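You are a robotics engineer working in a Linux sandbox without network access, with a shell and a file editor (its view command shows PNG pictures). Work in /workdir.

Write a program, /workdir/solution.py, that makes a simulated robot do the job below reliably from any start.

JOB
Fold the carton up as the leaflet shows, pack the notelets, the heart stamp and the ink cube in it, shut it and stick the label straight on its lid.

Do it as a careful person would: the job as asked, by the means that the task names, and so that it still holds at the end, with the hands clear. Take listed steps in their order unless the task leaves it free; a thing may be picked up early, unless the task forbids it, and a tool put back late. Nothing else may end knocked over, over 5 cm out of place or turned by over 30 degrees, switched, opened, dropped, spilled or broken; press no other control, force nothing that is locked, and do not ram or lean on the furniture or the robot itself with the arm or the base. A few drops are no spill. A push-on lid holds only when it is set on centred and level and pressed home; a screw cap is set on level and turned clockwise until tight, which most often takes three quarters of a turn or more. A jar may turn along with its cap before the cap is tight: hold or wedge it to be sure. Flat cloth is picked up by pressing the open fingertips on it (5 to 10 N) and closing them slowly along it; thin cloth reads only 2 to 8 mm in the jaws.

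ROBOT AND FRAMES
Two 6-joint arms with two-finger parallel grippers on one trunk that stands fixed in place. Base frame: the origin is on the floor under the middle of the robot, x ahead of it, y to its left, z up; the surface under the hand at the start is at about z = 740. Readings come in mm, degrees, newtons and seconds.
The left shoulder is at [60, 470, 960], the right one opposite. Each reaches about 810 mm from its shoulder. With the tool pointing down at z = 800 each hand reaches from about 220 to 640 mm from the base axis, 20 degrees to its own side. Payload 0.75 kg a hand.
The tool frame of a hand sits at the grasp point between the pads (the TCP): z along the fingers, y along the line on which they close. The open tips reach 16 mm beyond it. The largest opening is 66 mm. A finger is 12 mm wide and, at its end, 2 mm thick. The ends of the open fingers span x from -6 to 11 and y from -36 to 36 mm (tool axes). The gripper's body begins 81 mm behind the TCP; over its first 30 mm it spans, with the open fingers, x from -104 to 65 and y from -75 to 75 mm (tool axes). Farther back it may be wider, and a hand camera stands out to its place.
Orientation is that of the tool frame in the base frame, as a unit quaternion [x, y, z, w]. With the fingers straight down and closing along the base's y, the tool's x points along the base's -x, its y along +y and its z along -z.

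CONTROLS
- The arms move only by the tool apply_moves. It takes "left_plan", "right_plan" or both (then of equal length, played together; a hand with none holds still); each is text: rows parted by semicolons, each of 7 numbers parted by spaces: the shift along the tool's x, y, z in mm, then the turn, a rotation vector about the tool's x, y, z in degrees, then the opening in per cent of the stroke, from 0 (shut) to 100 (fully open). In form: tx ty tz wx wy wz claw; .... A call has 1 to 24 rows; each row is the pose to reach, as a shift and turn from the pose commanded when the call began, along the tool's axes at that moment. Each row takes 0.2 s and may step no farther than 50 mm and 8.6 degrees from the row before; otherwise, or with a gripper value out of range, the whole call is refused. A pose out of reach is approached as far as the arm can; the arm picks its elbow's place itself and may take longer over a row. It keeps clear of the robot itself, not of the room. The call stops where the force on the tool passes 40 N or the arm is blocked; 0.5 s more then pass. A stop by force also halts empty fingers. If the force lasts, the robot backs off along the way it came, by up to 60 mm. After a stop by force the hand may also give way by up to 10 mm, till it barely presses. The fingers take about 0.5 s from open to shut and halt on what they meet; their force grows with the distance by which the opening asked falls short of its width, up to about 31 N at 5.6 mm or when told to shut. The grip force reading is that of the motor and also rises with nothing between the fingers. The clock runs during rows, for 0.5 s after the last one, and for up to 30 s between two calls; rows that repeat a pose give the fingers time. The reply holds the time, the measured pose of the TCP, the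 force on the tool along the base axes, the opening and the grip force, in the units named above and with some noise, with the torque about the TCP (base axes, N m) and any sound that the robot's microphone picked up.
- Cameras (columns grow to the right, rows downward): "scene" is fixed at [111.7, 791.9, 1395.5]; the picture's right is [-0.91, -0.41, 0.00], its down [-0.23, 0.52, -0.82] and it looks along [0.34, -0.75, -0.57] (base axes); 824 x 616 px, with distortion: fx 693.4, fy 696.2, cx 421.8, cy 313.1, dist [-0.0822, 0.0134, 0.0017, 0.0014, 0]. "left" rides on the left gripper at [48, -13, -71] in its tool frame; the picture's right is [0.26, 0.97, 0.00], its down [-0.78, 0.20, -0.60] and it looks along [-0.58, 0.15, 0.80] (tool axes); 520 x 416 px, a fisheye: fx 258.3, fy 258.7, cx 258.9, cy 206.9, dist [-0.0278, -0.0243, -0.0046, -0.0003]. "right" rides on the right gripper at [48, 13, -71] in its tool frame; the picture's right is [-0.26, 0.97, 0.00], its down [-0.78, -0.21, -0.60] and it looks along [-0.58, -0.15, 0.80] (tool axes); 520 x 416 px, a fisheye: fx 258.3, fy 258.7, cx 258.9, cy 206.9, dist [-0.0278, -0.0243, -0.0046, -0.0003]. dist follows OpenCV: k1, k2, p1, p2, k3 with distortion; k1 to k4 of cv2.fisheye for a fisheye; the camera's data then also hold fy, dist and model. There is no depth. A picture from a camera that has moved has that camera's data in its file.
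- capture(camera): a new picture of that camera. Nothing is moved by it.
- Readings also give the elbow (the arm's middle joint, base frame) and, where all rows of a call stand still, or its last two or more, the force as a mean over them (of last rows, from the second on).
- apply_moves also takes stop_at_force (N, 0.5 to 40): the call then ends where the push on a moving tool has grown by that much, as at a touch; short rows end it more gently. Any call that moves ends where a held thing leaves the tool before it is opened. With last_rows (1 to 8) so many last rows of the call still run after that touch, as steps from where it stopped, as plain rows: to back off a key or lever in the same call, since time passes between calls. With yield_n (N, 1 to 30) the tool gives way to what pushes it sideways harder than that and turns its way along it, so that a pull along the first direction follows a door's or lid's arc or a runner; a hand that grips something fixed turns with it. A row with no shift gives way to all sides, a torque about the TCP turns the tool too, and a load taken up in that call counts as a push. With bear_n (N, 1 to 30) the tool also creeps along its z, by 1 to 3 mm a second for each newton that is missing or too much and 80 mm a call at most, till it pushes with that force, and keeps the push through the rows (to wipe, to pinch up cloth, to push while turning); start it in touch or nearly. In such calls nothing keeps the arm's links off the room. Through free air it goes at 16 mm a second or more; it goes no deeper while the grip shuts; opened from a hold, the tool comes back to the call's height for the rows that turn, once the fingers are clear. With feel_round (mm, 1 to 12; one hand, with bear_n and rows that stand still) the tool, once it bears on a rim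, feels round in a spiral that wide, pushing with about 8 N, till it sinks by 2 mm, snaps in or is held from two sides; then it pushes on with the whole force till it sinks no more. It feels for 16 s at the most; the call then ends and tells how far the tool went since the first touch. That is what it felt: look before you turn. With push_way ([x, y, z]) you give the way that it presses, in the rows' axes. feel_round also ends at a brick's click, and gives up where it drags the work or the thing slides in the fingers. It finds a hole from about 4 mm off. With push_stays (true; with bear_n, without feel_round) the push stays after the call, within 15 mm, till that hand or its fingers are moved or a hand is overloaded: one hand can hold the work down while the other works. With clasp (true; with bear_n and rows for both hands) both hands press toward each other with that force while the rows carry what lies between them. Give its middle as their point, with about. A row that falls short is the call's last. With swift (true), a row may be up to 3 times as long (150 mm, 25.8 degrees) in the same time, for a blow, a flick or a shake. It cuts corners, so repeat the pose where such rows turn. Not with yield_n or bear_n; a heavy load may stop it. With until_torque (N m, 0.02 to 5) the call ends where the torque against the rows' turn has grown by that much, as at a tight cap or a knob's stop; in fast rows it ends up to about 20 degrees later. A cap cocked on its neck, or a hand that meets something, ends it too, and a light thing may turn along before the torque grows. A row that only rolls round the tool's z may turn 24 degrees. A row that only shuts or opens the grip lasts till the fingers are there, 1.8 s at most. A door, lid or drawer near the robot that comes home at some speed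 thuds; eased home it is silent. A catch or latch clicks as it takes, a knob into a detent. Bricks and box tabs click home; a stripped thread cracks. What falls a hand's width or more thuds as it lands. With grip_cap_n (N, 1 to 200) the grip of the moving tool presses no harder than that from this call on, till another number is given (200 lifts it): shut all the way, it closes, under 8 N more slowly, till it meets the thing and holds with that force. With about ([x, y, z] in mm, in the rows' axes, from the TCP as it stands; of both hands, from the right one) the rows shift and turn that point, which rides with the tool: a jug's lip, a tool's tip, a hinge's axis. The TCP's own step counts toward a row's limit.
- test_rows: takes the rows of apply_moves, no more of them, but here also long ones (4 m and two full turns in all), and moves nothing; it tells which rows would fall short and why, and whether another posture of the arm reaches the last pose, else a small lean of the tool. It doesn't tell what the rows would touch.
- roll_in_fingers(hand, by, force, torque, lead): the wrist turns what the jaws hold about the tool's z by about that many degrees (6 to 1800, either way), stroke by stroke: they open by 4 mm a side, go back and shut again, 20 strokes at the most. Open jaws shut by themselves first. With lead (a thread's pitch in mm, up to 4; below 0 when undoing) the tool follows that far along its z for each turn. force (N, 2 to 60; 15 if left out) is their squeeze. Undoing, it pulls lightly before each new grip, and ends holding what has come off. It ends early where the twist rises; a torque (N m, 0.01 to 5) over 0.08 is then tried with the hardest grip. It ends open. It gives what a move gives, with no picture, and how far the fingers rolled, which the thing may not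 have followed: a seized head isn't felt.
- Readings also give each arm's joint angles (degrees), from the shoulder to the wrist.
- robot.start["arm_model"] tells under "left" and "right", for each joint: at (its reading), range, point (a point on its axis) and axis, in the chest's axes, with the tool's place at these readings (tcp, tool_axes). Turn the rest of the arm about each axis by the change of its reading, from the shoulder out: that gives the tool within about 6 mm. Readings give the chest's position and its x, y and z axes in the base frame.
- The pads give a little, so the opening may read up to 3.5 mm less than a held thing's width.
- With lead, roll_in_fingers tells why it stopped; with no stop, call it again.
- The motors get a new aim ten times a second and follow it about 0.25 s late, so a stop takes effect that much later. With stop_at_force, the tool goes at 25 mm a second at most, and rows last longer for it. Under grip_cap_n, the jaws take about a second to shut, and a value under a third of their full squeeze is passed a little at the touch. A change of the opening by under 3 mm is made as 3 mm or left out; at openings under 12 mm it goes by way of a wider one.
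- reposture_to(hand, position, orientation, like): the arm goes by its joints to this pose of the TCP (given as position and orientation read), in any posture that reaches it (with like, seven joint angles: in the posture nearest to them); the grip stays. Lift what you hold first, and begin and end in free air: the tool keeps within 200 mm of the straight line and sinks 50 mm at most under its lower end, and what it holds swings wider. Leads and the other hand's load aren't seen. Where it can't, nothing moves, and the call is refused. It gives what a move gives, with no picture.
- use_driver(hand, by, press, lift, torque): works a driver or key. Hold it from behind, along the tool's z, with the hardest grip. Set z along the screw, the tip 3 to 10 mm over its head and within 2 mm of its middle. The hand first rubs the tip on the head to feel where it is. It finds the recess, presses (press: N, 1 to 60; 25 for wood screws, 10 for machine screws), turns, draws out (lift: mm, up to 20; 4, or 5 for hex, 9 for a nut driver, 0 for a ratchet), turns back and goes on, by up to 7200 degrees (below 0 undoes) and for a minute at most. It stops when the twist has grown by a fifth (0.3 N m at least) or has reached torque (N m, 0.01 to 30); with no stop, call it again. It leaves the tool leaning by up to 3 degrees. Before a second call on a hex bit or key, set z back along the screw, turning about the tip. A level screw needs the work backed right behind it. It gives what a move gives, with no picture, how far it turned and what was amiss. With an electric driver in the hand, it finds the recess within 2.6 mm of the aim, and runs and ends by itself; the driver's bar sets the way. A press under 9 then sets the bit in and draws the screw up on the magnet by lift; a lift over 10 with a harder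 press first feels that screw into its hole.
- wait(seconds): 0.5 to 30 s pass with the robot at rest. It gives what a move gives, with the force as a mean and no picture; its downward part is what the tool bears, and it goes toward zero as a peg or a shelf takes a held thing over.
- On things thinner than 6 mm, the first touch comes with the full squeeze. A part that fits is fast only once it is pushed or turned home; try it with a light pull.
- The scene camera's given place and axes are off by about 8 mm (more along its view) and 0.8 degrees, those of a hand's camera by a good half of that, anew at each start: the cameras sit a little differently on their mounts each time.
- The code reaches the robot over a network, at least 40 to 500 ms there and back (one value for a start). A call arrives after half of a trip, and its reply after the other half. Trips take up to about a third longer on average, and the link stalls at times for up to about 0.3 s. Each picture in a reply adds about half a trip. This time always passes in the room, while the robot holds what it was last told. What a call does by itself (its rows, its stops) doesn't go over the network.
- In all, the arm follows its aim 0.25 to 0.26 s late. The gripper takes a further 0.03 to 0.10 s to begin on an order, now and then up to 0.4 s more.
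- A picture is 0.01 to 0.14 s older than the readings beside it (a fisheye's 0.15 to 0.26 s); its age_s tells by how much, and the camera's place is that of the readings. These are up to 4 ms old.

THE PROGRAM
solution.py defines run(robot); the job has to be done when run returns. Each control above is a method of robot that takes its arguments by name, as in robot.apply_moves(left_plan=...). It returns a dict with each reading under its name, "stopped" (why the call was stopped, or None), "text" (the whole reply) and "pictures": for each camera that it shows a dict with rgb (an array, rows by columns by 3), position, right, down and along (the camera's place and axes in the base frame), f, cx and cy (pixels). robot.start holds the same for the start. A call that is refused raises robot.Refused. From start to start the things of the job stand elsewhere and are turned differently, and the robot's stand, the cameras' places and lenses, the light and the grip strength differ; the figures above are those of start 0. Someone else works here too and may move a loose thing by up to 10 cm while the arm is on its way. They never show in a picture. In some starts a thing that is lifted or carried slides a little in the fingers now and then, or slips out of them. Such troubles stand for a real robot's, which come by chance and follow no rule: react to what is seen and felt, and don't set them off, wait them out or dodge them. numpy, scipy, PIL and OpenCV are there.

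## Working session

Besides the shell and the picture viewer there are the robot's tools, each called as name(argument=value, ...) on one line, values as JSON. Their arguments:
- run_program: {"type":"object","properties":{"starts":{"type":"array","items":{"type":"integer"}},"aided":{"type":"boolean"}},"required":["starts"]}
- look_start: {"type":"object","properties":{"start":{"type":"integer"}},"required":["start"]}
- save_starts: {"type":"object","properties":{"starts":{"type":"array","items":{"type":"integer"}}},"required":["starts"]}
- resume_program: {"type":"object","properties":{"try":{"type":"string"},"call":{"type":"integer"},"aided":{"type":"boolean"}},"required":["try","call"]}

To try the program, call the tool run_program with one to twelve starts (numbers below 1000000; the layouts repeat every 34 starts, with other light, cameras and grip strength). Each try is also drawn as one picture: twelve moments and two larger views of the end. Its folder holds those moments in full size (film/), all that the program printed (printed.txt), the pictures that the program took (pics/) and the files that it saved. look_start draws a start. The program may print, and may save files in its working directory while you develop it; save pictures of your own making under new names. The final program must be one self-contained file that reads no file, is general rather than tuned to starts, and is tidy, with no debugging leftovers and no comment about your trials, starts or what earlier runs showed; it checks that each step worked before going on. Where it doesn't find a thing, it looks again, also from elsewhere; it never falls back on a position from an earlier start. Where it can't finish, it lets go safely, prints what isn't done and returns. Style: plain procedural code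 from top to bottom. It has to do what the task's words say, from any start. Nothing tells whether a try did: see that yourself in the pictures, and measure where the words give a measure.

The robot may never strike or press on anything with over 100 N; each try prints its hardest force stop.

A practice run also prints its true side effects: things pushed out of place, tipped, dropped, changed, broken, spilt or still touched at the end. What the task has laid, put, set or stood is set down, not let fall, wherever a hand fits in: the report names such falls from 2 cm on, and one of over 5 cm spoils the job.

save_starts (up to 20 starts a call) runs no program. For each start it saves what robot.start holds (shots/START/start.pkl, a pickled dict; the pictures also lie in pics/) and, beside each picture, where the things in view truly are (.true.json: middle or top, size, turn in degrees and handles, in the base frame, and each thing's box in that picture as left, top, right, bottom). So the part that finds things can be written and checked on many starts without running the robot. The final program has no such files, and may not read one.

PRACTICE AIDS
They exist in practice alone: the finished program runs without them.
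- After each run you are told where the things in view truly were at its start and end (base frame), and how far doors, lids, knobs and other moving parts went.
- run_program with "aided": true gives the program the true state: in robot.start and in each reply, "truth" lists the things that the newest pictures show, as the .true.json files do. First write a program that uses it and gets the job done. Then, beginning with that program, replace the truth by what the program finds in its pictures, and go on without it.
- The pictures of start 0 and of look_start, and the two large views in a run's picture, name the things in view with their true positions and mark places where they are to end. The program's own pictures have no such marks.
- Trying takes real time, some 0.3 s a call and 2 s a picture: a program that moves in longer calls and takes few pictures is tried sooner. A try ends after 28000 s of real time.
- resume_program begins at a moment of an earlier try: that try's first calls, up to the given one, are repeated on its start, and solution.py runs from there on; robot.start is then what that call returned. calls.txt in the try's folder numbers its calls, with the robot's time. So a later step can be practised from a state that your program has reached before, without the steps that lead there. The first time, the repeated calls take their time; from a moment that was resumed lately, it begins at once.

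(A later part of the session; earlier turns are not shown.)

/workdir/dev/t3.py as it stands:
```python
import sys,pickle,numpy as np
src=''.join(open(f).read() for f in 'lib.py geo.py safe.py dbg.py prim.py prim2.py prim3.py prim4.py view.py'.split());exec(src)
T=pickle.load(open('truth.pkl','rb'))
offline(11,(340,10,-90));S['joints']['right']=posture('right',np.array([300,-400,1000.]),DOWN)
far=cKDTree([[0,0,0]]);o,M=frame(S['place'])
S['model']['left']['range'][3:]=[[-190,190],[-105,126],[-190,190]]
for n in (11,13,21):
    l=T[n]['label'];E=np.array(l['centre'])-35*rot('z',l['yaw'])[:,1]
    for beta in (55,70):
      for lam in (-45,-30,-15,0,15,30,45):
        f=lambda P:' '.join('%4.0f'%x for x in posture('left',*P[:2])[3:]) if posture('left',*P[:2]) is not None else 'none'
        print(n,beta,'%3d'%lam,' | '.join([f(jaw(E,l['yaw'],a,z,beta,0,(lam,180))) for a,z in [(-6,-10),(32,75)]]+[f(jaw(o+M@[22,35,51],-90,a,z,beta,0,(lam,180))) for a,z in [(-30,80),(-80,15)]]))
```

```bash
cd /workdir/f; cat b.py; cat c.py
```

```text
# ---------------------------------------------------------------- the carton's panels

def mirrored(half):
    return half + [(-u, v) for u, v in half[::-1] if u]


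# name: (parent, a point of its crease, the way from the crease to its free end, outline), all on the flat blank
PANELS = {
    'base': (None, (0, 0), (1, 0), mirrored([(75.7, -46), (75.7, 46)])),
    'front': ('base', (0, -46), (0, -1), mirrored([(0, -86), (6, -88), (10.5, -92), (12, -95.5), (73.4, -95.5), (73.4, -46)])),
    'back': ('base', (0, 46), (0, 1), mirrored([(73.4, 46), (73.4, 96)])),
    'lid': ('back', (0, 96), (0, 1), mirrored([(67.5, 96), (67.5, 185.5)])),
    'tuck': ('lid', (0, 185.5), (0, 1), mirrored([(63, 185.5), (63, 208), (60, 219), (53, 226), (43, 229)])),
}
for hand, s in SIDE.items():
    for part, parent, u, corners in [
            ('front ear', 'front', 73.4, [(73.4, -93.5), (92, -93.5), (114.5, -79), (114.5, -53), (111, -49), (73.4, -49)]),
            ('back ear', 'back', 73.4, [(73.4, 49), (111, 49), (114.5, 53), (114.5, 79), (92, 93.5), (73.4, 93.5)]),
            ('outer', 'base', 75.7, [(75.7, -46.5), (125.7, -46.5), (125.7, 46.5), (75.7, 46.5)]),
            ('top', hand + ' outer', 125.7, [(125.7, -44), (130.6, -43.3), (130.6, 43.3), (125.7, 44)]),
            ('inner', hand + ' top', 130.6, [(130.6, -43.3), (179, -41), (179, 41), (130.6, 43.3)]),
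            ('wing', 'lid', 67.5, [(67.5, 98), (76, 99), (90, 107), (100, 118), (107, 130), (109.5, 140), (109.5, 164), (67.5, 180)])]:
        PANELS[hand + ' ' + part] = (parent, (s * u, 0), (s, 0), [(s * a, b) for a, b in corners[::s]])


def fold(angles):
    """For each panel, the turn and shift that take it from the flat blank to its place in the carton's frame."""
    poses = {None: (np.eye(3), np.zeros(3))}
    for name, (parent, point, way, _) in PANELS.items():
        R, t = poses[parent]
        r = rot([way[1], -way[0], 0], angles.get(name, 0.0))
        c = np.array([point[0], point[1], CARD / 2])
        poses[name] = (R @ r, t + R @ (c - r @ c))
    return poses


def spread(corners, step=5.0):
    corners = np.array(corners, 'float32')
    low, high = corners.min(0), corners.max(0)
    grid = np.stack(np.meshgrid(*[np.linspace(a, b, int((b - a) / step) + 2) for a, b in zip(low, high)]), -1).reshape(-1, 2)
    inside = [cv2.pointPolygonTest(corners, tuple(p), True) > -0.3 for p in grid.tolist()]
    return np.c_[grid[inside], np.full(sum(inside), CARD / 2)]


SKIN = {name: spread(panel[3]) for name, panel in PANELS.items()}


@lru_cache(None)
def hand_balls(h, width):
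    """Balls (x, y, z, radius) in the tool's axes that fill the hand."""
    balls = []
    for side in (-1, 1):
        for s in (2, 7, 13, 20, 28, 37, 47, 58, 70, 84):
            r, wide = 1.2 + 0.15 * s, s if s < 80 else 45
            for x in np.linspace(-2.5 - 0.22 * wide + r, 8 + 0.3 * wide - r, 3):
                balls.append((x, side * (width / 2 + r), 16.5 - s, r))
        balls += [(x, side * y, -97, 16) for x in (-14, 14) for y in (12, 36, 60)]
    balls += [(0, 0, z, 32) for z in (-112, -140, -170, -200)]
    balls += [(54, 14 * SIDE[h], -78, 11), (-50, 0, -127, 18), (-82, 0, -122, 28)]
    return np.array(balls)


# ---------------------------------------------------------------- moving through free air

def body(h, q, grip):
    """Balls that fill the hand and the forearm, in the base frame."""
    p, R, _, joints = forward(h, q + S['offset'][h], True)
    balls = hand_balls(h, round(grip * 0.66))
    arm = [np.r_[joints[4] + (joints[2] - joints[4]) * k, 36] for k in np.linspace(0, 1, 8)]
    load = [np.r_[p + R @ [0, 0, 6], S['load'][h]]] if S['load'][h] else []
    return np.vstack([np.c_[balls[:, :3] @ R.T + p, balls[:, 3]]] + arm + load)


def surroundings(skip=()):
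    """Points on the carton and on the things round it."""
    origin, M = frame(S['place'])
    poses = fold(S['angles'])
    points = [(SKIN[name] @ poses[name][0].T + poses[name][1]) @ M.T + origin for name in PANELS if name not in skip]
    return cKDTree(np.vstack(points + list(S['things'].values())))


def room(h, q, grip, tree):
    """How far the hand in this posture is from the nearest thing."""
    balls, others = body(h, q, grip), body(OTHER[h], S['joints'][OTHER[h]], S['grip'][OTHER[h]])
    centres, radii = balls[:, :3], balls[:, 3]
    stand = np.hypot(np.maximum(centres[:, 0] - 180, 0), np.maximum(centres[:, 2] - 833, 0))
    gaps = np.minimum.reduce([tree.query(centres)[0], stand, centres[:, 2] - TABLE, (cdist(centres, others[:, :3]) - others[:, 3]).min(1)])
    return (gaps - radii).min()


def posture(h, p, R):
    """The joint angles of the usual posture for a pose, or None if it is out of reach."""
    m = S['model'][h]
    d = p - 200 * R[:, 2] - m['point'][1]
    seed = np.array([abs(np.degrees(np.arctan2(d[1], d[0]))), 30, 80, 0, 60, 0.0])
    seed[5] = to_vec(forward(h, seed)[1].T @ R)[2] * np.sign(m['axis'][5] @ m['axes'][:, 2])
    q, miss = inverse(h, p, R, seed)
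    if q[4] < 0:
        q += [0, 0, 0, 180, -2 * q[4], 180]
    q[3:] = (q[3:] + 180) % 360 - 180
    q -= S['offset'][h]
    return q if miss < 1 and margin(h, q) > 1.5 else None


def swing(h, stops):
    """Joint angles, one set to a row, through the given ones."""
    rows = []
    for a, b in zip(stops, stops[1:]):
        (p0, R0), (p1, R1) = forward(h, a), forward(h, b)
        n = int(max(abs(b - a).max() / 7.5, np.linalg.norm(p1 - p0) / 42, np.linalg.norm(to_vec(R0.T @ R1)) / 7.5)) + 1
        rows += [a + (b - a) * t for t in np.arange(1, n + 1) / n]
    return rows


def travel(h, pose):
    """Take a hand to a pose by the shortest of several ways that keeps clear of things."""
    start, goal = S['joints'][h], posture(h, *pose[:2])
    if goal is None:
        raise Failed('the %s hand does not reach %s' % (h, np.round(pose[0])))
    grip = pose[2] if len(pose) > 2 else S['grip'][h]
    tree = surroundings()
    vias = []
    for q in (start, goal):
        p, R = forward(h, q + S['offset'][h])
        shifts = [[0, 0, 45], [0, 0, 100], [0, 0, 160], -50 * R[:, 2], [-25, -SIDE[h] * 70, 60], [-50, -SIDE[h] * 110, 130]]
        vias.append([[]] + [[v] for v in (posture(h, p + shift, R) for shift in shifts) if v is not None])
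    ways = sorted((swing(h, [start] + a + b + [goal]) for a in vias[0] for b in vias[1]), key=len)
    first, last = room(h, start, S['grip'][h], tree), room(h, goal, grip, tree)
    best = (-np.inf, None)
    for way in ways:
        spare = np.inf
        for i, q in enumerate(way):
            wanted = min(18, first + 3 * i, last + 3 * (len(way) - 1 - i))
            spare = min(spare, room(h, q, grip if i > 1 else S['grip'][h], tree) - wanted)
            if spare <= best[0]:
                break
        else:
            best = (spare, way)
        if best[0] > -2:
            break
    if best[0] < -4 or last < 4: print('   TRAVEL', h, 'spare %.0f first %.0f last %.0f' % (best[0], first, last))
    follow({h: [forward(h, q + S['offset'][h]) + (grip if i else S['grip'][h],) for i, q in enumerate(best[1] + [goal])]}, rest=0)
    (p, R), (p0, R0) = aim(h), now(h)
    if h in S['adrift'] or np.linalg.norm(p + R @ TIP - p0 - R0 @ TIP) > 25:
        S['adrift'].discard(h)
        S['reply'] = S['robot'].reposture_to(hand=h, position=list(S['command'][h][0]), like=S['reply'][h + '_joint angles'],
                                             orientation=list(Rot.from_matrix(S['command'][h][1]).as_quat()))


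def rehearse(h, poses, tree=None):
    """For a path through the poses: the least margin of the joints, the least bend of the wrist and the least room."""
    q, least = posture(h, *poses[0][:2]), np.full(3, np.inf)
    if q is None:
        return -least
    for a, b in zip(poses[:1] + poses, poses):
        for p, R, _ in between(a, b, 25, 12):
            q, miss = next_joints(h, p, R, q + S['offset'][h])
            q -= S['offset'][h]
            least[:2] = np.minimum(least[:2], [margin(h, q) if miss < 1 else -np.inf, q[4]])
        if tree:
            least[2] = min(least[2], room(h, q, b[2], tree))
    return least


def frame(place):
    """Origin and axes of the carton (u to the right, v to the lid, z up) from x, y and yaw."""
    return np.array([place[0], place[1], TABLE]), rot('z', place[2])


def tilt(du, dv, az):
    """Tool axes in the carton's frame: the hand leans du degrees toward +u and dv toward +v; its camera is on the side az."""
    z = unit([-np.tan(np.radians(du)), -np.tan(np.radians(dv)), -1])
    return axes(z, np.cross(z, [np.cos(np.radians(az)), np.sin(np.radians(az)), 0]))


def own(h):
    """The direction of a hand's own side in the carton's frame, in degrees."""
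    return 90 - 90 * SIDE[h]


def at(u, v, z, R, grip=None, point=TIP):
    """The pose that puts a point of the tool at (u, v, z) of the carton's frame, with the axes R of that frame."""
    origin, M = frame(S['place'])
    return (origin + M @ [u, v, z] - M @ R @ point, M @ R) + (() if grip is None else (grip,))


# ---------------------------------------------------------------- cameras

def given_pose(pic):
    return np.array(pic['position'], float), Rot.from_matrix(np.transpose([pic['right'], pic['down'], pic['along']])).as_matrix()


def project(pic, points, pose=None):
    """Pixels of base-frame points in a hand camera's fisheye picture."""
    c, R = pose or pic['pose']
    X, k = (points - c) @ R, pic['dist']
    r = np.hypot(X[..., 0], X[..., 1]) + 1e-9
    t = np.minimum(np.arctan2(r, X[..., 2]), 1.35)
    s = t * (1 + t ** 2 * (k[0] + t ** 2 * (k[1] + t ** 2 * (k[2] + t ** 2 * k[3])))) / r
    return np.stack([pic['f'] * X[..., 0] * s + pic['cx'], pic['fy'] * X[..., 1] * s + pic['cy']], -1)


def on_level(pic, pixels, z):
    """The points at height z that these pixels show."""
    d = (np.asarray(pixels, float) - [pic['cx'], pic['cy']]) / [pic['f'], pic['fy']]
    r, k = np.linalg.norm(d, axis=-1, keepdims=True) + 1e-9, pic['dist']
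    angles = np.linspace(0, 1.35, 200)
    t = np.interp(r, angles * np.polyval([k[3], k[2], k[1], k[0], 1], angles ** 2), angles)
    c, R = pic['pose']
    rays = np.concatenate([d / r * np.sin(t), np.cos(t)], -1) @ R.T
    return c + rays * (z - c[2]) / np.minimum(rays[..., 2:], -0.05)


def sample(image, pixels, outside=0):
    pixels = pixels.astype('float32')
    return cv2.remap(image, pixels[..., 0], pixels[..., 1], cv2.INTER_LINEAR, borderValue=outside)


def camera_pose(h, q, offset=None, mount=None):
    p, R = forward(h, q + (S['offset'][h] if offset is None else offset))
    c, Rc = mount or S['mount'][h]
    return p + R @ c, R @ Rc


def look(h):
    """A picture from a hand that has come to rest."""
    pic = dict(S['robot'].capture(camera=h)['pictures'][h], hand=h)
    c, Rc = given_pose(pic)
    c0, R0 = S['given mount'][h]
    R = Rc @ R0.T
    pic['q'] = inverse(h, c - R @ c0, R, S['joints'][h])[0]
    pic['pose'] = camera_pose(h, pic['q'])
    pic['hands'] = np.vstack([body(k, read_joints(k), S['reply'][k + '_width'] / 0.66) for k in HANDS])
    return shade(pic)


def shade(pic):
    """Add to a picture how pink and how light each pixel is, where it shows card, and where the hands hide the view."""
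    r, g, b = cv2.split(cv2.GaussianBlur(pic['rgb'].astype('float32'), (0, 0), 0.7))
    total = r + g + b + 30
    pic['pink'], pic['light'] = (b + 0.35 * r - 1.35 * g) / total, np.log(total)
    wood = (g - b > 0.03 * total) & (total > 220)
    level, bright = (np.median(pic['pink'][wood]), np.median(total[wood])) if wood.sum() > 2000 else (-0.05, 450)
    near = np.zeros(total.shape, 'uint8')
    X = (pic['hands'][:, :3] - pic['pose'][0]) @ pic['pose'][1]
    for pixel, point, radius in zip(project(pic, pic['hands'][:, :3]), X, pic['hands'][:, 3]):
        if point[2] > 0.3 * np.linalg.norm(point):
            cv2.circle(near, tuple(pixel.astype(int).tolist()), int(pic['f'] * (radius + 7) / np.linalg.norm(point)), 1, -1)
    dark = (total < 0.58 * bright) & ((near > 0) & (r - g < 0.13 * total) | (r - np.minimum(g, b) < 0.05 * total)) | (total < 0.17 * bright)
    dark = cv2.morphologyEx(cv2.medianBlur(dark.astype('uint8'), 5), cv2.MORPH_OPEN, np.ones((5, 5)))
    pic['hidden'] = cv2.dilate(dark, np.ones((3, 3))).astype('float32')
    pic['card'] = ((pic['pink'] > level + 0.055) & (r - g > np.where(r > 248, 8, 0.025 * total))).astype('float32')
    pic['small'] = [cv2.resize(m, None, fx=0.25, fy=0.25, interpolation=cv2.INTER_AREA) for m in (pic['card'] * (1 - pic['hidden']), 1 - pic['hidden'])]
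    return pic


# ---------------------------------------------------------------- following the carton in pictures

def line_points(corners, step):
    """Points along the sides of an outline, and the way that each side runs."""
    points, ways = [], []
    corners = np.array(corners, float)
    for a, b in zip(corners, np.roll(corners, -1, 0)):
        length = np.linalg.norm(b - a)
        n = int(round(length / step))
        points += [a + t * (b - a) for t in (np.arange(n) + 0.5) / max(n, 1)]
        ways += [(b - a) / length] * n
    return np.array(points), np.array(ways)


def edge_table():
    """For points on all edges of the flat blank: the place, the edge's way, the panel, and whether it is that panel's crease."""
    rows = []
    for i, name in enumerate(NAMES):
        for point, way in zip(*line_points(PANELS[name][3], 5)):
            creases = [n for n in NAMES[1:] if name in (n, PANELS[n][0]) and abs((point - PANELS[n][1]) @ PANELS[n][2]) < 0.1
                       and cv2.pointPolygonTest(np.float32(PANELS[n][3]), tuple(point), True) > -0.1]
            if creases in ([], [name]):
                rows.append([*point, CARD / 2, *way, 0, i, len(creases)])
    rows = np.array(rows)
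    return rows[:, :3], rows[:, 3:6], rows[:, 6].astype(int), rows[:, 7] > 0


def panel_map():
    """The number of the panel, from 1, at each half millimetre of the flat blank."""
    image = np.zeros((1000, 1000), 'uint8')
    for i, name in enumerate(NAMES):
        cv2.fillPoly(image, [np.round(2 * np.array(PANELS[name][3]) + 500).astype('int32')], i + 1)
    return image


def carried_by(hinge, name):
    return name is not None and (name == hinge or carried_by(hinge, PANELS[name][0]))


NAMES = list(PANELS)
EDGE_POINT, EDGE_WAY, EDGE_PANEL, EDGE_CREASE = edge_table()
PANEL_MAP = panel_map()
CARRIES = np.array([[carried_by(hinge, name) for name in NAMES] for hinge in NAMES])
RINGS = [np.array([(*(a + t * (b - a)), CARD / 2) for a, b in zip(c, np.roll(c, -1, 0)) for t in np.arange(0, 1, 30 / (np.linalg.norm(b - a) + 1))])
         for c in (np.array(panel[3], float) for panel in PANELS.values())]


def placed(place, angles):
    """The turns and shifts that take each panel from the flat blank to the base frame."""
    origin, M = frame(place)
    turns, shifts = zip(*map(fold(angles).get, NAMES))
    return M @ np.array(turns), np.array(shifts) @ M.T + origin


def cast(eye, points, turns, shifts):
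    """For the rays from the eye through the points: how far before each point a panel is met (-inf if none is)."""
    start = np.einsum('pi,pij->pj', eye - shifts, turns)[:, None]
    ways = (points - eye) @ turns
    t = (CARD / 2 - start[..., 2]) / (ways[..., 2] + 1e-9)
    spot = np.clip(2 * (start[..., :2] + t[..., None] * ways[..., :2]) + 500.5, 0, 999).astype(int)
    met = (PANEL_MAP[spot[..., 1], spot[..., 0]] == np.arange(1, len(NAMES) + 1)[:, None]) & (t > 0)
    return np.where(met, 1 - t, -np.inf).max(0) * np.linalg.norm(points - eye, axis=1)


def find_edges(pic, place, angles, reach, panels, rim_only=False):
    """Search across each visible edge of these panels: its number, point, pixel, normal, the edge found (pixels off) and its strength."""
    turns, shifts = placed(place, angles)
    bent = np.array([abs(angles.get(name, 0)) > 30 for name in NAMES])
    index = np.flatnonzero(panels[EDGE_PANEL] & (bent[EDGE_PANEL] | ~EDGE_CREASE))
    eye, panel = pic['pose'][0], EDGE_PANEL[index]
    points = np.einsum('nij,nj->ni', turns[panel], EDGE_POINT[index]) + shifts[panel]
    ways = np.einsum('nij,nj->ni', turns[panel], EDGE_WAY[index])
    across = np.cross(points - eye, ways)
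    slant = np.linalg.norm(across, axis=1, keepdims=True)
    across *= 3 / slant
    seen = (cast(eye, points, turns, shifts) < 2) & (slant[:, 0] > 0.3 * np.linalg.norm(points - eye, axis=1))
    side = np.isfinite(cast(eye, points - across, turns, shifts)) * 1.0 - np.isfinite(cast(eye, points + across, turns, shifts))
    pixels = project(pic, points)
    normals = (project(pic, points + ways) - pixels)[:, ::-1] * [1, -1]
    normals *= np.sign(((project(pic, points + across) - pixels) * normals).sum(1, keepdims=True)) / (np.linalg.norm(normals, axis=1, keepdims=True) + 1e-9)
    s = np.arange(-reach - 3, reach + 3.1, 0.5)
    line = pixels[:, None] + s[:, None] * normals[:, None]
    hidden = cv2.dilate(sample(pic['hidden'], line, 1), np.ones((1, 11)))[:, 6:-6] > 0.2
    fall, step = [cv2.filter2D(sample(pic[key], line), -1, np.r_[np.ones(4), 0, -np.ones(4)][None] / 4)[:, 6:-6] for key in ('pink', 'light')]
    within = cv2.blur(sample(pic['card'], line), (13, 1))[:, 6:-6] > 0.6
    strength = np.where(side[:, None] != 0, side[:, None] * fall / 0.05, within * abs(step) / 0.14) * ~hidden
    best = (np.tanh(strength / 2) * (1 - 0.4 * (s[6:-6] / reach) ** 2)).argmax(1)
    before, peak, after = [strength[np.arange(len(best)), np.clip(best + k, 0, len(s) - 13)] for k in (-1, 0, 1)]
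    off = s[6:-6][best] + 0.5 * np.clip((after - before) / (2 * abs(2 * peak - before - after) + 1e-6), -1, 1)
    keep = seen & ~hidden[:, hidden.shape[1] // 2] & ((side != 0) | (not rim_only))
    return [v[keep] for v in (index, points, pixels, normals, off, np.clip(peak, 0, 1))]


def overlap(pic, place, angles):
    """How well the carton's outline covers the card in a picture, from 0 to 1."""
    card, valid = pic['small']
    drawn, printed = np.zeros((2,) + card.shape, 'uint8')
    for name, ring, R, t in zip(NAMES, RINGS, *placed(place, angles)):
        corners = [np.round(4 * project(pic, ring @ R.T + t) - 6).astype('int32')]
        cv2.fillPoly(drawn, corners, 1, shift=4)
        if name == 'lid' and (pic['pose'][0] - t) @ R[:, 2] < 0:
            cv2.fillPoly(printed, corners, 1, shift=4)
    card, valid = card * (1 - printed), valid * (1 - printed)
    both = (drawn * card).sum()
    return both / ((drawn * valid).sum() + card.sum() - both + 1)


def search_place(pic, angles, near=None):
    """Find the carton anywhere in a picture; returns its place and how well it fits."""
    count, labels, stats, _ = cv2.connectedComponentsWithStats((pic['small'][0] > 0.5).astype('uint8'))
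    if count < 2:
        return None, 0
    spots = on_level(pic, np.argwhere(labels == 1 + stats[1:, 4].argmax())[:, ::-1] * 4 + 1.5, TABLE + 10)[:, :2]
    middle = np.vstack([SKIN[name] @ R.T + t for name, R, t in zip(NAMES, *placed((0, 0, 0), angles))]).mean(0)
    yaws = np.arange(-180, 180, 30) if near is None else near[2] + np.arange(-50, 51, 25)
    guesses = [np.r_[np.median(spots, 0) - (rot('z', yaw) @ middle)[:2], yaw] for yaw in yaws]
    guesses += [] if near is None else [near]
    fits = [minimize(lambda x: -overlap(pic, x, angles), g, method='Nelder-Mead',
                     options=dict(initial_simplex=g + np.vstack([np.zeros(3), np.diag([25, 25, 10])]), xatol=1.5, fatol=1, maxfev=70)) for g in guesses]
    best = min(fits, key=lambda fit: fit.fun)
    return best.x, -best.fun


def fit_carton(pics, place, angles, panels, reaches, loose=()):
    """Move the place and the hinges' angles until the edges of these panels lie on those in the pictures."""
    x0 = np.r_[place, [angles.get(name, 0.0) for name in NAMES[1:]]]
    x = x0.copy()
    doubt = np.r_[20, 20, 10, [10 if name in loose else 2 if abs(angles.get(name, 0)) > 3 else 0.7 for name in NAMES[1:]]]
    for reach in reaches:
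        angles = dict(zip(NAMES[1:], x[3:]))
        turns, shifts = placed(x[:3], angles)
        pivots = np.array([R @ [*PANELS[name][1], CARD / 2] + t for name, R, t in zip(NAMES, turns, shifts)])
        spins = np.array([R @ [PANELS[name][2][1], -PANELS[name][2][0], 0] for name, R in zip(NAMES, turns)])
        spins[0] = 0, 0, 1
        found = []
        for pic in pics:
            index, points, pixels, normals, off, strength = find_edges(pic, x[:3], angles, reach, panels)
            slope = np.stack([((project(pic, points + d) - pixels) * normals).sum(1) for d in np.eye(3)], 1)
            turn = (np.cross(spins[:, None], points - pivots[:, None]) * slope).sum(2) * CARRIES[:, EDGE_PANEL[index]]
            found.append(np.c_[slope[:, :2], np.radians(turn.T), off, strength])
        found = np.vstack(found)
        J, off, strength = found[:, :-2], found[:, -2], found[:, -1]
        move = np.zeros(len(x))
        for _ in range(5):
            weight = 0.25 * (strength > 0.4) * strength / (1 + ((off - J @ move) / max(1, reach / 3)) ** 2)
            move = np.linalg.solve(J.T * weight @ J + np.diag(doubt ** -2.0), J.T * weight @ off + (x0 - x) / doubt ** 2)
        x += move
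    good = (strength > 0.5) & (abs(off) < 2)
    return x[:3], dict(zip(NAMES[1:], x[3:])), good.sum() / max(len(good), 60)


def scan_hinge(pics, place, angles, hinge, low, high):
    """The angle of one hinge, within limits, at which its panels fit the pictures best."""
    def merit(angle):
        trial = {**angles, hinge: angle}
        edges = sum((find_edges(pic, place, trial, 1.5, CARRIES[NAMES.index(hinge)])[5] - 0.7).sum() for pic in pics)
        return edges + 150 * sum(overlap(pic, place, trial) for pic in pics) - abs(angle - angles.get(hinge, 0)) / 15
    return max(np.arange(low, high + 1, 2.5), key=merit)


def track(pics, place, angles, open_hinges):
    """The carton's place and angles from pictures; open_hinges gives limits for the angles that are not known well."""
    firm = ~CARRIES[[NAMES.index(name) for name in open_hinges]].any(0)
    place, angles, _ = fit_carton(pics, place, angles, firm, (12, 8, 4))
    for name, (low, high) in open_hinges.items():
        angles[name] = scan_hinge(pics, place, angles, name, low, high)
    return fit_carton(pics, place, angles, np.ones(len(NAMES), bool), (7, 5, 3, 3), open_hinges)


def fit_rim(pic, place):
    """Fit the camera's pose to the flat blank's rim and keep the edges found with the picture; True if it fits."""
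    origin, M = frame(place)
    for reach in (20, 14, 8, 4, 3):
        _, points, pixels, normals, off, strength = find_edges(pic, place, {}, reach, np.ones(len(NAMES), bool), rim_only=True)
        points, pixels, normals = [v[strength > 0.6] for v in (points + [0, 0, 0.45], pixels + off[:, None] * normals, normals)]
        if len(points) < 70:
            return False
        c, R = pic['pose']

        def misses(x):
            return np.r_[((project(pic, points, (c + x[:3], from_vec(x[3:] / 2) @ R)) - pixels) * normals).sum(1), x * reach * 0.01]
        fit = least_squares(misses, np.zeros(6), loss='cauchy', f_scale=max(0.5, reach / 5))
        pic['pose'] = c + fit.x[:3], from_vec(fit.x[3:] / 2) @ R
    pic['rim'] = ((points - origin) @ M, pixels, normals)
    return np.median(abs(fit.fun[:-6])) < 0.7 and overlap(pic, place, {}) > 0.5


def calibrate(groups):
    """Fit the joints' offsets and the cameras' mounts to groups (place, pictures) of the flat blank; returns the places."""
    def unpack(x, h):
        c, R = S['given mount'][h]
        x = x[12 * HANDS.index(h):]
        return x[:6], (c + x[6:9], from_vec(x[9:12]) @ R)

    def misses(x):
        out = [x[:24] * np.tile([0.5] * 6 + [0.25] * 3 + [2.0] * 3, 2)]
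        for place, (_, pics) in zip(x[24:].reshape(-1, 3), groups):
            origin, M = frame(place)
            for pic in pics:
                local, pixels, normals = pic['rim']
                pose = camera_pose(pic['hand'], pic['q'], *unpack(x, pic['hand']))
                out.append(0.5 * ((project(pic, local @ M.T + origin, pose) - pixels) * normals).sum(1))
        return np.concatenate(out)
    x = least_squares(misses, np.concatenate([np.zeros(24)] + [place for place, _ in groups]), loss='soft_l1').x
    for h in HANDS:
        S['offset'][h], S['mount'][h] = unpack(x, h)
    return x[24:].reshape(-1, 3)
```

```bash
cd /workdir/f; cat d.py; cat off.py; cat t3.py; cat x1.py; cat ../dev/mock.py; cat ../dev/dbg.py
```

```text
# ---------------------------------------------------------------- finding the other things

def rectangle(u, v, width, depth):
    return np.array([(-1, -1), (1, -1), (1, 1), (-1, 1)]) * [width / 2, depth / 2] + [u, v]


def heart(v, width):
    t = np.linspace(0, 2 * np.pi, 40)
    return np.c_[16 * np.sin(t) ** 3, 13 * np.cos(t) - 5 * np.cos(2 * t) - 2 * np.cos(3 * t) - np.cos(4 * t) + 2.5] * width / 32 + [0, v]


WHITE, MAT = (235, 235, 232), (100, 118, 120)
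SIZE = {'notelets': (36, 56, 18), 'heart stamp': (30, 30, 22), 'ink cube': (34, 34, 19), 'label': (48, 70, 0.5)}
BOARD, FEEDER = (140, 300, 6), (120, 118, 75)
# How each thing looks from above, with a little of what lies round it: colours and outlines, painted in order.
TOPS = {
    'notelets': [(MAT, rectangle(0, 0, 41, 61)), (WHITE, rectangle(0, 0, 36, 56)), ((55, 130, 70), rectangle(0, 0, 36, 22)),
                 ((120, 170, 130), rectangle(0, 0, 29, 4))],
    'heart stamp': [((130, 120, 100), rectangle(0, 0, 34, 34)), ((235, 200, 145), rectangle(0, 0, 30, 30)), ((35, 32, 30), heart(0, 19))],
    'ink cube': [((80, 85, 100), rectangle(0, 0, 38, 38)), ((100, 60, 145), rectangle(0, 0, 34, 34)), (WHITE, rectangle(0, 0, 29, 29)),
                 ((200, 190, 215), rectangle(0, 5.5, 18, 7)), ((195, 180, 210), rectangle(0, -5, 16, 5))],
    'label': [((70, 75, 88), rectangle(0, 18, 54, 40)), (WHITE, rectangle(0, 0, 48, 70)), ((200, 130, 145), rectangle(0, 0, 42.5, 64.5)),
              (WHITE, rectangle(0, 0, 39.5, 61.5)), ((185, 55, 75), heart(-14.5, 17)), ((205, 150, 160), rectangle(0, 19, 21, 6)),
              ((205, 145, 155), rectangle(0, 6.5, 31, 5))],
}


def paint(shapes, scale, yaw=0):
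    """An image (rows along y, columns along x) of turned shapes round its middle, and how much of each pixel they cover."""
    half = int(max(np.linalg.norm(corners, axis=1).max() for _, corners in shapes) / scale) + 1
    image = np.zeros((8 * half + 4, 8 * half + 4, 4), 'float32')
    for colour, corners in shapes:
        turned = corners @ rot('z', yaw)[:2, :2].T * 4 / scale + 4 * half + 1.5
        cv2.fillPoly(image, [np.round(8 * turned).astype('int32')], (*np.resize(colour, 3).tolist(), 1), shift=3)
    image = cv2.resize(image, None, fx=0.25, fy=0.25, interpolation=cv2.INTER_AREA)
    return image[..., :3] / np.maximum(image[..., 3:], 1e-6), image[..., 3]


def level_grid(low, high, scale, z):
    x, y = np.meshgrid(np.arange(low[0], high[0], scale), np.arange(low[1], high[1], scale))
    return np.dstack([x, y, 0 * x + z])


def vivid(rgb):
    """Colours with their hue made stronger."""
    rgb = np.float32(rgb)
    return 2.5 * rgb - 1.5 * rgb.mean(-1, keepdims=True)


def fit_top(pic, name, guess, rise=6):
    """Refine the middle of a thing's top and its yaw (x, y, z, yaw); returns them and the likeness, up to 1."""
    colours, cover = paint(TOPS[name], 1)
    flat = np.argwhere(cover > 0.9)[:, ::-1] - len(cover) // 2
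    wanted = vivid(colours[cover > 0.9])
    wanted = unit((wanted - wanted.mean()).ravel())
    image, eye = vivid(cv2.GaussianBlur(pic['rgb'], (0, 0), 0.6)), pic['pose'][0]

    def middle(x):
        return eye + (np.r_[x[:2], guess[2]] - eye) * (1 - x[2] / (eye[2] - guess[2]))

    def unlike(x):
        seen = sample(image, project(pic, np.c_[flat, 0 * flat[:, 0]] @ rot('z', x[3]).T + middle(x))[None]).ravel()
        return -wanted @ unit(seen - seen.mean() + 1e-6) + 0.01 * (x[2] / rise) ** 2
    start = np.r_[guess[:2], 0, guess[3]]
    fit = minimize(unlike, start, method='Nelder-Mead',
                   options=dict(initial_simplex=start + np.vstack([np.zeros(4), np.diag([2, 2, 3, 6])]), xatol=0.1, fatol=1, maxfev=160))
    return np.r_[middle(fit.x), fit.x[3]], -fit.fun


def find_top(pic, name, z, low, high):
    """Look for a thing with its top near height z between two corners; returns (x, y, z, yaw) and the likeness."""
    grid = level_grid(low, high, 2.5, z)
    view = vivid(sample(cv2.GaussianBlur(pic['rgb'], (0, 0), 0.8), project(pic, grid)))
    scores, yaws = [], np.arange(0, 360, 15)
    for yaw in yaws:
        colours, cover = paint(TOPS[name], 2.5, yaw)
        pattern = (vivid(colours) - vivid(colours)[cover > 0.5].mean()) * cover[..., None]
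        total, square = [cv2.filter2D(view_power.mean(2), -1, cover) for view_power in (view, view ** 2)]
        match = sum(cv2.filter2D(view[..., k], -1, pattern[..., k]) for k in range(3)) - pattern.sum() * total / cover.sum()
        scores.append(match / np.sqrt(np.maximum(square - total ** 2 / cover.sum(), 0) + 400 * cover.sum()))
    best, turn, fits = np.max(scores, 0), np.argmax(scores, 0), []
    for _ in range(3):
        spot = np.unravel_index(best.argmax(), best.shape)
        fits.append(fit_top(pic, name, np.r_[grid[spot], yaws[turn[spot]]]))
        best[np.linalg.norm(grid - grid[spot], axis=2) < 20] = -np.inf
    return max(fits, key=lambda fit: fit[1])


def find_shape(grid, evidence, shapes, yaws):
    """The x, y and yaw at which weighted shapes gather the most evidence from a map of the table, and the share gathered."""
    best = (-np.inf, None)
    for yaw in yaws:
        weights, cover = paint(shapes, 5, yaw)
        pattern = weights[..., 0] * cover
        score = cv2.filter2D(np.float32(evidence), -1, pattern, borderType=cv2.BORDER_CONSTANT) / abs(pattern).sum()
        if score.max() > best[0]:
            best = score.max(), np.r_[grid[np.unravel_index(score.argmax(), score.shape)][:2], yaw]
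    return best[::-1]


def map_table(pics):
    """Where the parts board, the leaflet's foot and the table's front edge are."""
    grid = level_grid((100, -750), (950, 700), 5, TABLE + 3)
    sums, weights = np.zeros((3,) + grid.shape[:2]), 0.02
    for pic in pics:
        pixels = project(pic, grid)
        r, g, b = np.moveaxis(np.float32(sample(pic['rgb'], pixels)), 2, 0)
        total, eye = r + g + b + 30, pic['pose'][0]
        weight = (sample(pic['hidden'], pixels, 1) < 0.1) * ((eye[2] - TABLE) / np.linalg.norm(grid - eye, axis=2)) ** 2
        wood = (r - b > 0.07 * total) & (g - b > 0.03 * total) & (weight > 0.3)
        bright = np.median(total[wood]) if wood.any() else 450
        board = (g + b - 2 * r > 0.035 * total) & (total < bright)
        white = (abs(r - b) < 0.06 * total) & (abs(r - g) < 0.035 * total) & (total > 0.95 * bright)
        sums += weight * np.array([2 * board - 1, 2 * white - 1, np.clip(np.log(total / bright), -0.6, 0)])
        weights = weights + weight
    board, white, light = sums / weights
    board = find_shape(grid, board, [(-1, rectangle(0, 0, BOARD[0] + 50, BOARD[1] + 50)), (1, rectangle(0, 0, *BOARD[:2]))], np.arange(0, 180, 3))
    leaflet = find_shape(grid, white, [(-1, rectangle(0, -7, 500, 66)), (1, rectangle(0, 13, 420, 26))], np.arange(-130, -49, 2))
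    edge = find_shape(grid, light * (grid[..., 0] < 450), [(-1, rectangle(0, -8, 700, 16)), (1, rectangle(0, 8, 700, 16))], np.arange(-115, -64, 1.5))
    return board, leaflet, edge
import pickle,glob,time,sys
exec(''.join(open('/workdir/f/'+f).read() for f in ('a.py','b.py','c.py','d.py')))
np.set_printoptions(precision=1,suppress=True,linewidth=220)
def draw(pic,place,angles,k=2):
    im=cv2.resize(pic['rgb'][...,::-1],None,fx=k,fy=k,interpolation=cv2.INTER_CUBIC)
    i,P,px,n,off,st=find_edges(pic,place,angles,3,np.ones(len(NAMES),bool))
    for p,o,s in zip(px,off,st): cv2.circle(im,tuple(int(round(v)) for v in (p+.5)*k-.5),1,(0,255,0) if s>.5 and abs(o)<2 else (255,0,0),-1)
    return im
def sheet(ims,cols):
    ims=list(ims)+[ims[0]*0]*(-len(ims)%cols)
    cv2.imwrite('/tmp/m.png',np.vstack([np.hstack(ims[i:i+cols]) for i in range(0,len(ims),cols)]))
STARTS=[26,22,31,8,3,13,30,18,5,21,7,19]
def load(n,run='063'):
    d=pickle.load(open(f'/workdir/runs/{run}_start{n}/survey.pkl','rb'));S.update(d['S']);P={}
    for p in d['pics']:
        p['pose']=camera_pose(p['hand'],p['q']);P[p['hand'][0]+p['tag']]=shade(p)
    return P,d['truth']
exec(open('/workdir/f/off.py').read())
ims=[]
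for n in STARTS:
    P,T=load(n);out='%2d'%n;t0=time.time()
    for k,far,key,sym in (('notelets','rs0','rnotelets',180),('heart stamp','rs0','rheart stamp',90),('ink cube','rs0','rink cube',90),('label','ls0','llabel',360)):
        t=T[k];tr=np.r_[t['centre'][:2],t['foot_top_z'][1],t['yaw']];z=TABLE+(75 if k=='label' else 6)+SIZE[k][2]
        for kk,lo,hi in((far,(150,-700),(850,100)) if k!='label' else (far,(150,0),(750,650)),(key,tr[:2]-120,tr[:2]+120)):
            x,sc=find_top(P[kk],k,z,lo,hi);d=x-tr;d[3]=(d[3]+sym/2)%sym-sym/2
            out+=' |%.2f %s'%(sc,' '.join('%.0f'%v for v in d))
    print(out,'%.1fs'%(time.time()-t0))
    pics=[p for k,p in P.items() if k[1]=='s' and len(k)==3];t0=time.time();b,l,e=map_table(pics);tb=T['gift box parts board']
    print('      board %.2f'%b[1],b[0]-[*tb['centre'][:2],tb['yaw']%180],'leaflet %.2f'%l[1],l[0],'edge %.2f'%e[1],e[0],'%.1fs'%(time.time()-t0))
    g=level_grid((100,-750),(950,700),3,743);acc=0;W=1e-3
    for p in pics:
        px=project(p,g);w=(sample(p['hidden'],px,1)<.1)*((p['pose'][0][2]-740)/np.linalg.norm(g-p['pose'][0],axis=2))**3;acc=acc+sample(p['rgb'],px)*w[...,None];W=W+w[...,None]
    im=np.uint8(acc/W)[...,::-1].copy()
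    for (x,_),r in((b,rectangle(0,0,140,300)),(l,rectangle(0,10,420,20)),(e,rectangle(0,0,1400,1))):
        cv2.polylines(im,[np.int32((r@rot('z',x[2])[:2,:2].T+x[:2]-[100,-750])/3)],True,(0,0,255))
    im=im.transpose(1,0,2)[::-1,::-1].copy();cv2.putText(im,str(n),(5,20),0,.7,(0,255,255),2);ims.append(im)
sheet(ims,4)

import pickle
MOCK=False
np.set_printoptions(precision=1,suppress=True,linewidth=200)
def run(robot):
    begin(robot);S['place']=np.array([350,0,-90.]);pics=[];T={t['name']:t for t in robot.start['truth']}
    def shot(h,tag):
        S['reply']=robot.wait(seconds=.5);r=robot.capture(camera=h);T.update({t['name']:t for t in r['truth']})
        real=S['robot'];S['robot']=type('X',(),{'capture':lambda s,camera:r})();pic=look(h);S['robot']=real;pic['tag']=tag;pics.append(pic);return pic
    for h in HANDS[::-1]: travel(h,at(SIDE[h]*310,-10,290,tilt(0,0,-90),100));shot(h,'s0')
    for h in HANDS:
        s=SIDE[h]
        for i,(u,v,z,du,dv,az) in enumerate([(110,-20,280,0,0,-90),(130,0,170,15,0,0),(70,-20,160,22,-12,-50)]):
            travel(h,at(s*u,v,z,tilt(s*du,dv,90-s*(90-az)),100));shot(h,'s%d'%(i+1))
        travel(h,at(s*310,-10,290,tilt(0,0,-90),100))
    good=[];places=[]
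    for p in ([] if MOCK else pics):
        pl,iou=search_place(p,{})
        if pl is not None and fit_rim(p,pl): good.append(p);places.append(pl)
    if not MOCK:
        place=calibrate([(np.median(places,0),good)])[0];c=T['carton']
        print([p['hand'][0]+p['tag'] for p in good],place-np.r_[c['centre'][:2],c['yaw']])
    l=T['label'];S['things']['f']=np.array([l['centre']])
    def over(h,c,z,azs,tag):
        for du in (0,15,30):
          for az in azs:
            R=rot('z',-90)@tilt(0,-du,az);p=np.r_[c[:2],TABLE+z]+25*R[:,0]-R@TIP
            if posture(h,p,R) is not None and room(h,posture(h,p,R),100,surroundings())>15: travel(h,(p,R,100));shot(h,tag);return
        print('no view',tag)
    over('left',l['centre'],170,(-90,),'label');over('left',l['centre'],130,(180,),'label2')
    travel('left',at(-310,-10,290,tilt(0,0,-90),100))
    for k in('notelets','heart stamp','ink cube'): over('right',T[k]['centre'],90,(-90,),k)
    pickle.dump(dict(pics=[{k:v for k,v in p.items() if k not in('pink','light','card','hidden','small')} for p in pics],truth=T,S={k:v for k,v in S.items() if k not in('robot','reply')}),open('survey.pkl','wb'))
"""kinematic stand-in for the robot: catches code errors and reach problems"""
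import sys,pickle,json,glob,os,importlib.util,numpy as np
from scipy.spatial.transform import Rotation as Rot
class Refused(Exception): pass
class Mock:
    Refused=Refused
    def __init__(s,n,mod):
        s.start=pickle.load(open(f'/workdir/shots/{n}/start.pkl','rb'));s.mod=mod
        T={}
        for f in glob.glob(f'/workdir/shots/{n}/pics/*.true.json'):
            j=json.load(open(f));j=j['things'] if isinstance(j,dict) and 'things' in j else j
            for t in j: T[t['name']]=t
        s.truth=list(T.values());s.start['truth']=s.truth
        s.state={k:v for k,v in s.start.items() if k not in('pictures','arm_model')};s.t=0;s.calls=0;s.margin={}
    def reply(s):
        s.calls+=1
        return dict(s.state,stopped=None,text='',truth=s.truth,time=s.t)
    def apply_moves(s,**kw):
        n=0
        for h in('left','right'):
            if h+'_plan' not in kw: continue
            rows=np.array([[float(v) for v in r.split()] for r in kw[h+'_plan'].split(';')]);n=len(rows)
            assert 1<=n<=24
            p0=np.array(s.state[h+'_position']);R0=Rot.from_quat(s.state[h+'_orientation']);pp,RR=p0,R0
            q=np.array(s.state[h+'_joint angles'])[s.mod.JOINTS]
            for r in rows:
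                p=p0+R0.apply(r[:3]);R=R0*Rot.from_rotvec(r[3:6],degrees=True)
                if np.linalg.norm(p-pp)>50.01 or np.degrees((RR.inv()*R).magnitude())>8.6: raise Refused('step')
                assert 0<=r[6]<=100
                pp,RR=p,R;q,miss=s.mod.inverse(h,p,R.as_matrix(),q)
            s.state[h+'_position']=list(p);s.state[h+'_orientation']=list(R.as_quat());s.state[h+'_width']=r[6]*.66
            s.state[h+'_joint angles']=list(np.insert(q,2,0))
        s.t+=n*.2+.8
        return s.reply()
    def reposture_to(s,**kw): return s.reply()
    def wait(s,seconds): s.t+=seconds;return s.reply()
    def capture(s,camera):
        pic=dict(s.start['pictures'][camera])
        if camera!='scene':
            c,Rc=s.mod.S['given mount'][camera];p=np.array(s.state[camera+'_position']);R=Rot.from_quat(s.state[camera+'_orientation']).as_matrix()
            pic['position']=list(p+R@c);pic['right'],pic['down'],pic['along']=[list(v) for v in (R@Rc).T]
        s.t+=.4;s.calls+=1
        return dict(pictures={camera:pic},truth=s.truth)
if __name__=='__main__':
    os.makedirs('/tmp/mock',exist_ok=True);os.chdir('/tmp/mock')
    for n in sys.argv[1:]:
        spec=importlib.util.spec_from_file_location('sol','/workdir/solution.py');mod=importlib.util.module_from_spec(spec);spec.loader.exec_module(mod)
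        mod.MOCK=True;mod.strain=lambda *a:0;mod.STICK=mod.STICK*0;mod.SAG=mod.SAG*0
        m=Mock(n,mod);mod.run(m);print('start',n,'time %.0f calls %d'%(m.t,m.calls))

# ---------------------------------------------------------------- development aids
import pickle, os, copy
np.set_printoptions(precision=1, suppress=True, linewidth=220)
MOCK = False;TOLD={}
SHORT = {'front wall':'F','back wall':'B','lid':'lid','tuck flap':'tuck'}
for _n,_s in (('left','L'),('right','R')):
    for _k,_v in {'front ear':'fe','back ear':'be','outer wall':'out','wall top':'top','inner wall':'in','lid wing':'wing'}.items(): SHORT[f'{_n} {_k}']=_s+_v
def true_place(truth):
    T={t['name']:t for t in truth}
    K={'carton':(0,0),'carton front wall':(0,-46),'carton back wall':(0,46),'carton left outer wall':(-75.7,0),'carton right outer wall':(75.7,0)}
    if all(abs(t['now'])<1 for t in truth if 'now' in t):
        K.update({'carton lid':(0,96),'carton tuck flap':(0,185.5)})
        for s,n in((1,'right'),(-1,'left')):
            for k,(u,v) in {'back ear':(73.4,71.4),'front ear':(73.4,-71.4),'inner wall':(130.6,0),'wall top':(125.7,0),'lid wing':(67.5,140)}.items(): K[f'carton {n} {k}']=(s*u,v)
    N=[n for n in T if n in K]
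    if 'carton' not in T and len(N)<2: return None
    if 'carton' in T and len(N)<3: return np.r_[T['carton']['centre'][:2],T['carton']['yaw']]
    A=np.array([K[n] for n in N],float);B=np.array([T[n].get('pivot',T[n]['centre'])[:2] for n in N])
    a=(A-A.mean(0))@[1,1j];b=(B-B.mean(0))@[1,1j];yaw=np.angle((b*a.conj()).sum())
    if 'carton' in T: yaw=np.radians(T['carton']['yaw']+np.clip((np.degrees(yaw)-T['carton']['yaw']+180)%360-180,-.5,.5))
    c=B.mean(0)@[1,1j]-np.exp(1j*yaw)*(A.mean(0)@[1,1j])
    return np.array([c.real,c.imag,np.degrees(yaw)])
class Spy:
    def __init__(s,robot): s.r=robot;s.start=robot.start;s.Refused=robot.Refused;s.n=0;s.truth=robot.start.get('truth');s.log=[]
    def __getattr__(s,name):
        f=getattr(s.r,name)
        def g(**kw):
            r=f(**kw);s.n+=1;s.truth=r.get('truth')
            s.log.append((s.n,name,kw,{k:v for k,v in r.items() if k not in('pictures','text')}))
            for k in r:
                if not k.startswith(('left_','right_','chest','left joints','right joints')) and k not in('stopped','text','time','truth','pictures','taken','stops so far'): print('   NOTE',s.n,k,r[k])
            return r
        return g
def tell(tag=''):
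    t=S['robot'].truth or []
    s=' '.join('%s=%.0f'%(SHORT[x['name'][7:]],x['now']) for x in sorted(t,key=lambda x:x['name']) if 'now' in x and x['name'][7:] in SHORT and abs(x['now']-TOLD.get(x['name'],0))>=2 and [TOLD.update({x['name']:x['now']})])
    c=[x for x in t if x['name']=='carton']
    c='%s %.0f t%s'%(np.array(c[0]['centre']).astype(int),c[0]['yaw'],c[0]['tilt']) if c else str(true_place(t))
    o,M=frame(S['place']) if 'place' in S else (np.zeros(3),np.eye(3));hs=''
    for h in HANDS:
        p,R=now(h);pa,Ra=aim(h);tip=M.T@(p+R@TIP-o)
        if abs(read_joints(h)-S['joints'][h]).max()>4: hs+=' JOINTS %s %s'%(read_joints(h).round(),S['joints'][h].round())
        if tip[2]<100: hs+=' %s%s e%s w%.0f'%(h[0].upper(),tip,M.T@(p+R@TIP-pa-Ra@TIP),S['reply'][h+'_width'])
    print('[%d] %s | %s | %s |%s'%(S['robot'].n,tag,s,c,hs));mark(S['robot'].n,True)
def snap(cam='scene'):
    return S['robot'].capture(camera=cam)['pictures'][cam]
def mark(name,quiet=False):
    st={k:v for k,v in S.items() if k not in('robot','reply')};st['n']=S['robot'].n
    st['reply']={k:v for k,v in S['reply'].items() if k!='pictures'}
    pickle.dump(st,open(f'mark_{name}.pkl','wb'))
    if not quiet: print('MARK',name,'call',S['robot'].n)
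def restore(robot,run,name):
    st=pickle.load(open(f'/workdir/runs/{run}/mark_{name}.pkl','rb'))
    S.update(st);S['robot']=Spy(robot);S['robot'].n=st['n'];S.setdefault('things',{});S.setdefault('adrift',set());S.setdefault('load',dict.fromkeys(HANDS,0));S['things'] or true_things(int(run.split('start')[1]))
    if int(run[:3])<53:
        for h in HANDS: S['trim'][h]*=0;S['adrift'].add(h)
def at(u,v,z,R,g=None,point=TIP):
    """tool pose with its point at (u,v,z) of the carton frame; R in carton axes"""
    o,M=frame(S['place']);R=M@R
    return (o+M@np.array([u,v,z],float)-R@point,R)+(() if g is None else (g,))
def lean(du,dv,y=(-1,0,0)):
    """fingers pointing down, the hand leaning by du degrees toward +u and dv toward +v"""
    return axes([-np.tan(np.radians(du)),-np.tan(np.radians(dv)),-1],y)
def local(h,point=TIP):
    o,M=frame(S['place']);p,R=now(h);return M.T@(p+R@point-o)
def vec(u,v,z): return frame(S['place'])[1]@np.array([u,v,z],float)
def retrue():
    p=true_place(S['robot'].truth)
    if p is not None: S['place']=p+S.get('bias',0)
def ang(name):
    for x in S['robot'].truth:
        if 'now' in x and SHORT.get(x['name'][7:])==name: return x['now']
    return np.nan
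def quickcal(robot):
    begin(Spy(robot))
    S['place']=place=true_place(robot.start['truth'])
    pics=[]
    for h in HANDS:
        s=SIDE[h]
        if h=='left': go(OTHER[h],([300,s*330,1000],DOWN),step=45)
        for u,v,z,az,tilt,yaw in [(10,-10,110,0,10,0),(40,0,60,30,25,55),(30,0,60,-20,30,-50),(20,-10,60,60,35,10)]:
            l=np.array([-s*np.cos(np.radians(az)),np.sin(np.radians(az)),0])
            R=rot(np.cross([0,0,-1],l),tilt)@rot('z',90+s*yaw)@DOWN
            try: go(h,at(s*u,v,z,R),step=40,turn=8,rest=3)
            except Failed as e: print(e);continue
            pic=look(h)
            if MOCK: continue
            if track_blank(pic,place): pics.append(pic)
            else: print('lost')
        go(h,at(s*150,0,150,rot('z',90)@DOWN) if h=='right' else ([300,-s*300,1000],DOWN),step=40,turn=8)
    S['bias']=calibrate(pics,place,5)-place;retrue()
    mark('cal')
def clear(h,pose,tag,skip=()):
    if not MOCK: return
    if 'check' not in globals(): exec(open('/workdir/dev/view.py').read(),globals())
    S['last']={k:S['joints'][k] for k in HANDS}
    o=OTHER[h];check(tag,{h:(pose[0],pose[1],pose[2] if len(pose)>2 else S['grip'][h]),o:aim(o)+(S['grip'][o],)},S['angles'],skip=list(skip)+['base'])
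LONG={v:k.replace(' wall top',' top').replace(' lid wing',' wing').replace(' wall','').replace(' flap','') for k,v in SHORT.items()}
def trueangles(**guess):
    S['angles'].update({LONG[k]:v for k,v in guess.items()})
    if not MOCK:
        for x in S['robot'].truth:
            if 'now' in x and x['name'][7:] in SHORT: S['angles'][LONG[SHORT[x['name'][7:]]]]=x['now']
        retrue()
def angs(*names):
    return ' '.join('%s=%.1f'%(n,ang(n)) for n in names)
def resync(robot):
    """after a resume from a call without a mark"""
    S['reply']=robot.start
    for h in HANDS:
        S['joints'][h]=read_joints(h);S['lead'][h]=np.zeros(6);S['grip'][h]=min(100,robot.start[h+'_width']/.66)
def seen(tag,cams=('left','right','scene'),parked=True):
    """pictures for the tracker, with all the truth"""
    if parked: [travel(h,park(h)) for h in HANDS];wait(.5)
    T={};pics=[]
    for c in cams:
        if c=='scene': snap()
        else: pics.append({k:v for k,v in look(c).items() if k not in('pink','light')})
        T.update({t['name']:t for t in S['robot'].truth})
    S['robot'].truth=list(T.values());trueangles()
    if not MOCK: pickle.dump(dict(pics=pics,truth=T,place=S['place'],angles=S['angles']),open('seen_%s.pkl'%tag,'wb'))
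    tell(tag)

def box_points(c,size,yaw,step=12):
    g=np.stack(np.meshgrid(*[np.linspace(-a/2,a/2,int(a/step)+2) for a in size]),-1).reshape(-1,3)
    g=g[(abs(g)>=np.array(size)/2-1e-6).any(1)]
    return g@rot('z',yaw).T+c
def true_things(n):
    T=pickle.load(open('/workdir/dev/truth.pkl','rb'))[n%34]
    l=T['label'];c=np.r_[l['centre'][:2],TABLE+38]+48*rot('z',l['yaw']+90)[:,0]
    S['things']['feeder']=box_points(c,(120,118,76),l['yaw']);S['things']['label']=box_points(np.array(l['centre']),(48,70,1),l['yaw'])
    for k in('notelets','heart stamp','ink cube'): S['things'][k]=box_points(np.array(T[k]['centre']),T[k]['size'],T[k]['yaw'])
def fake(robot,run,name):
    """mock stand-in for a resume"""
    restore(robot,run,name);globals()['retrue']=lambda:0
    for h in HANDS:
        p,R=forward(h,S['joints'][h]);S['command'][h]=(p,R);S['trim'][h]*=0
        robot.state[h+'_position']=list(p);robot.state[h+'_orientation']=list(Rot.from_matrix(R).as_quat());robot.state[h+'_joint angles']=list(np.insert(S['joints'][h],2,0))
    S['reply']=robot.state
def resume(robot,run,name): (fake if MOCK else restore)(robot,run,name)
def must(ok):
    if not MOCK and not ok: raise SystemExit
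```

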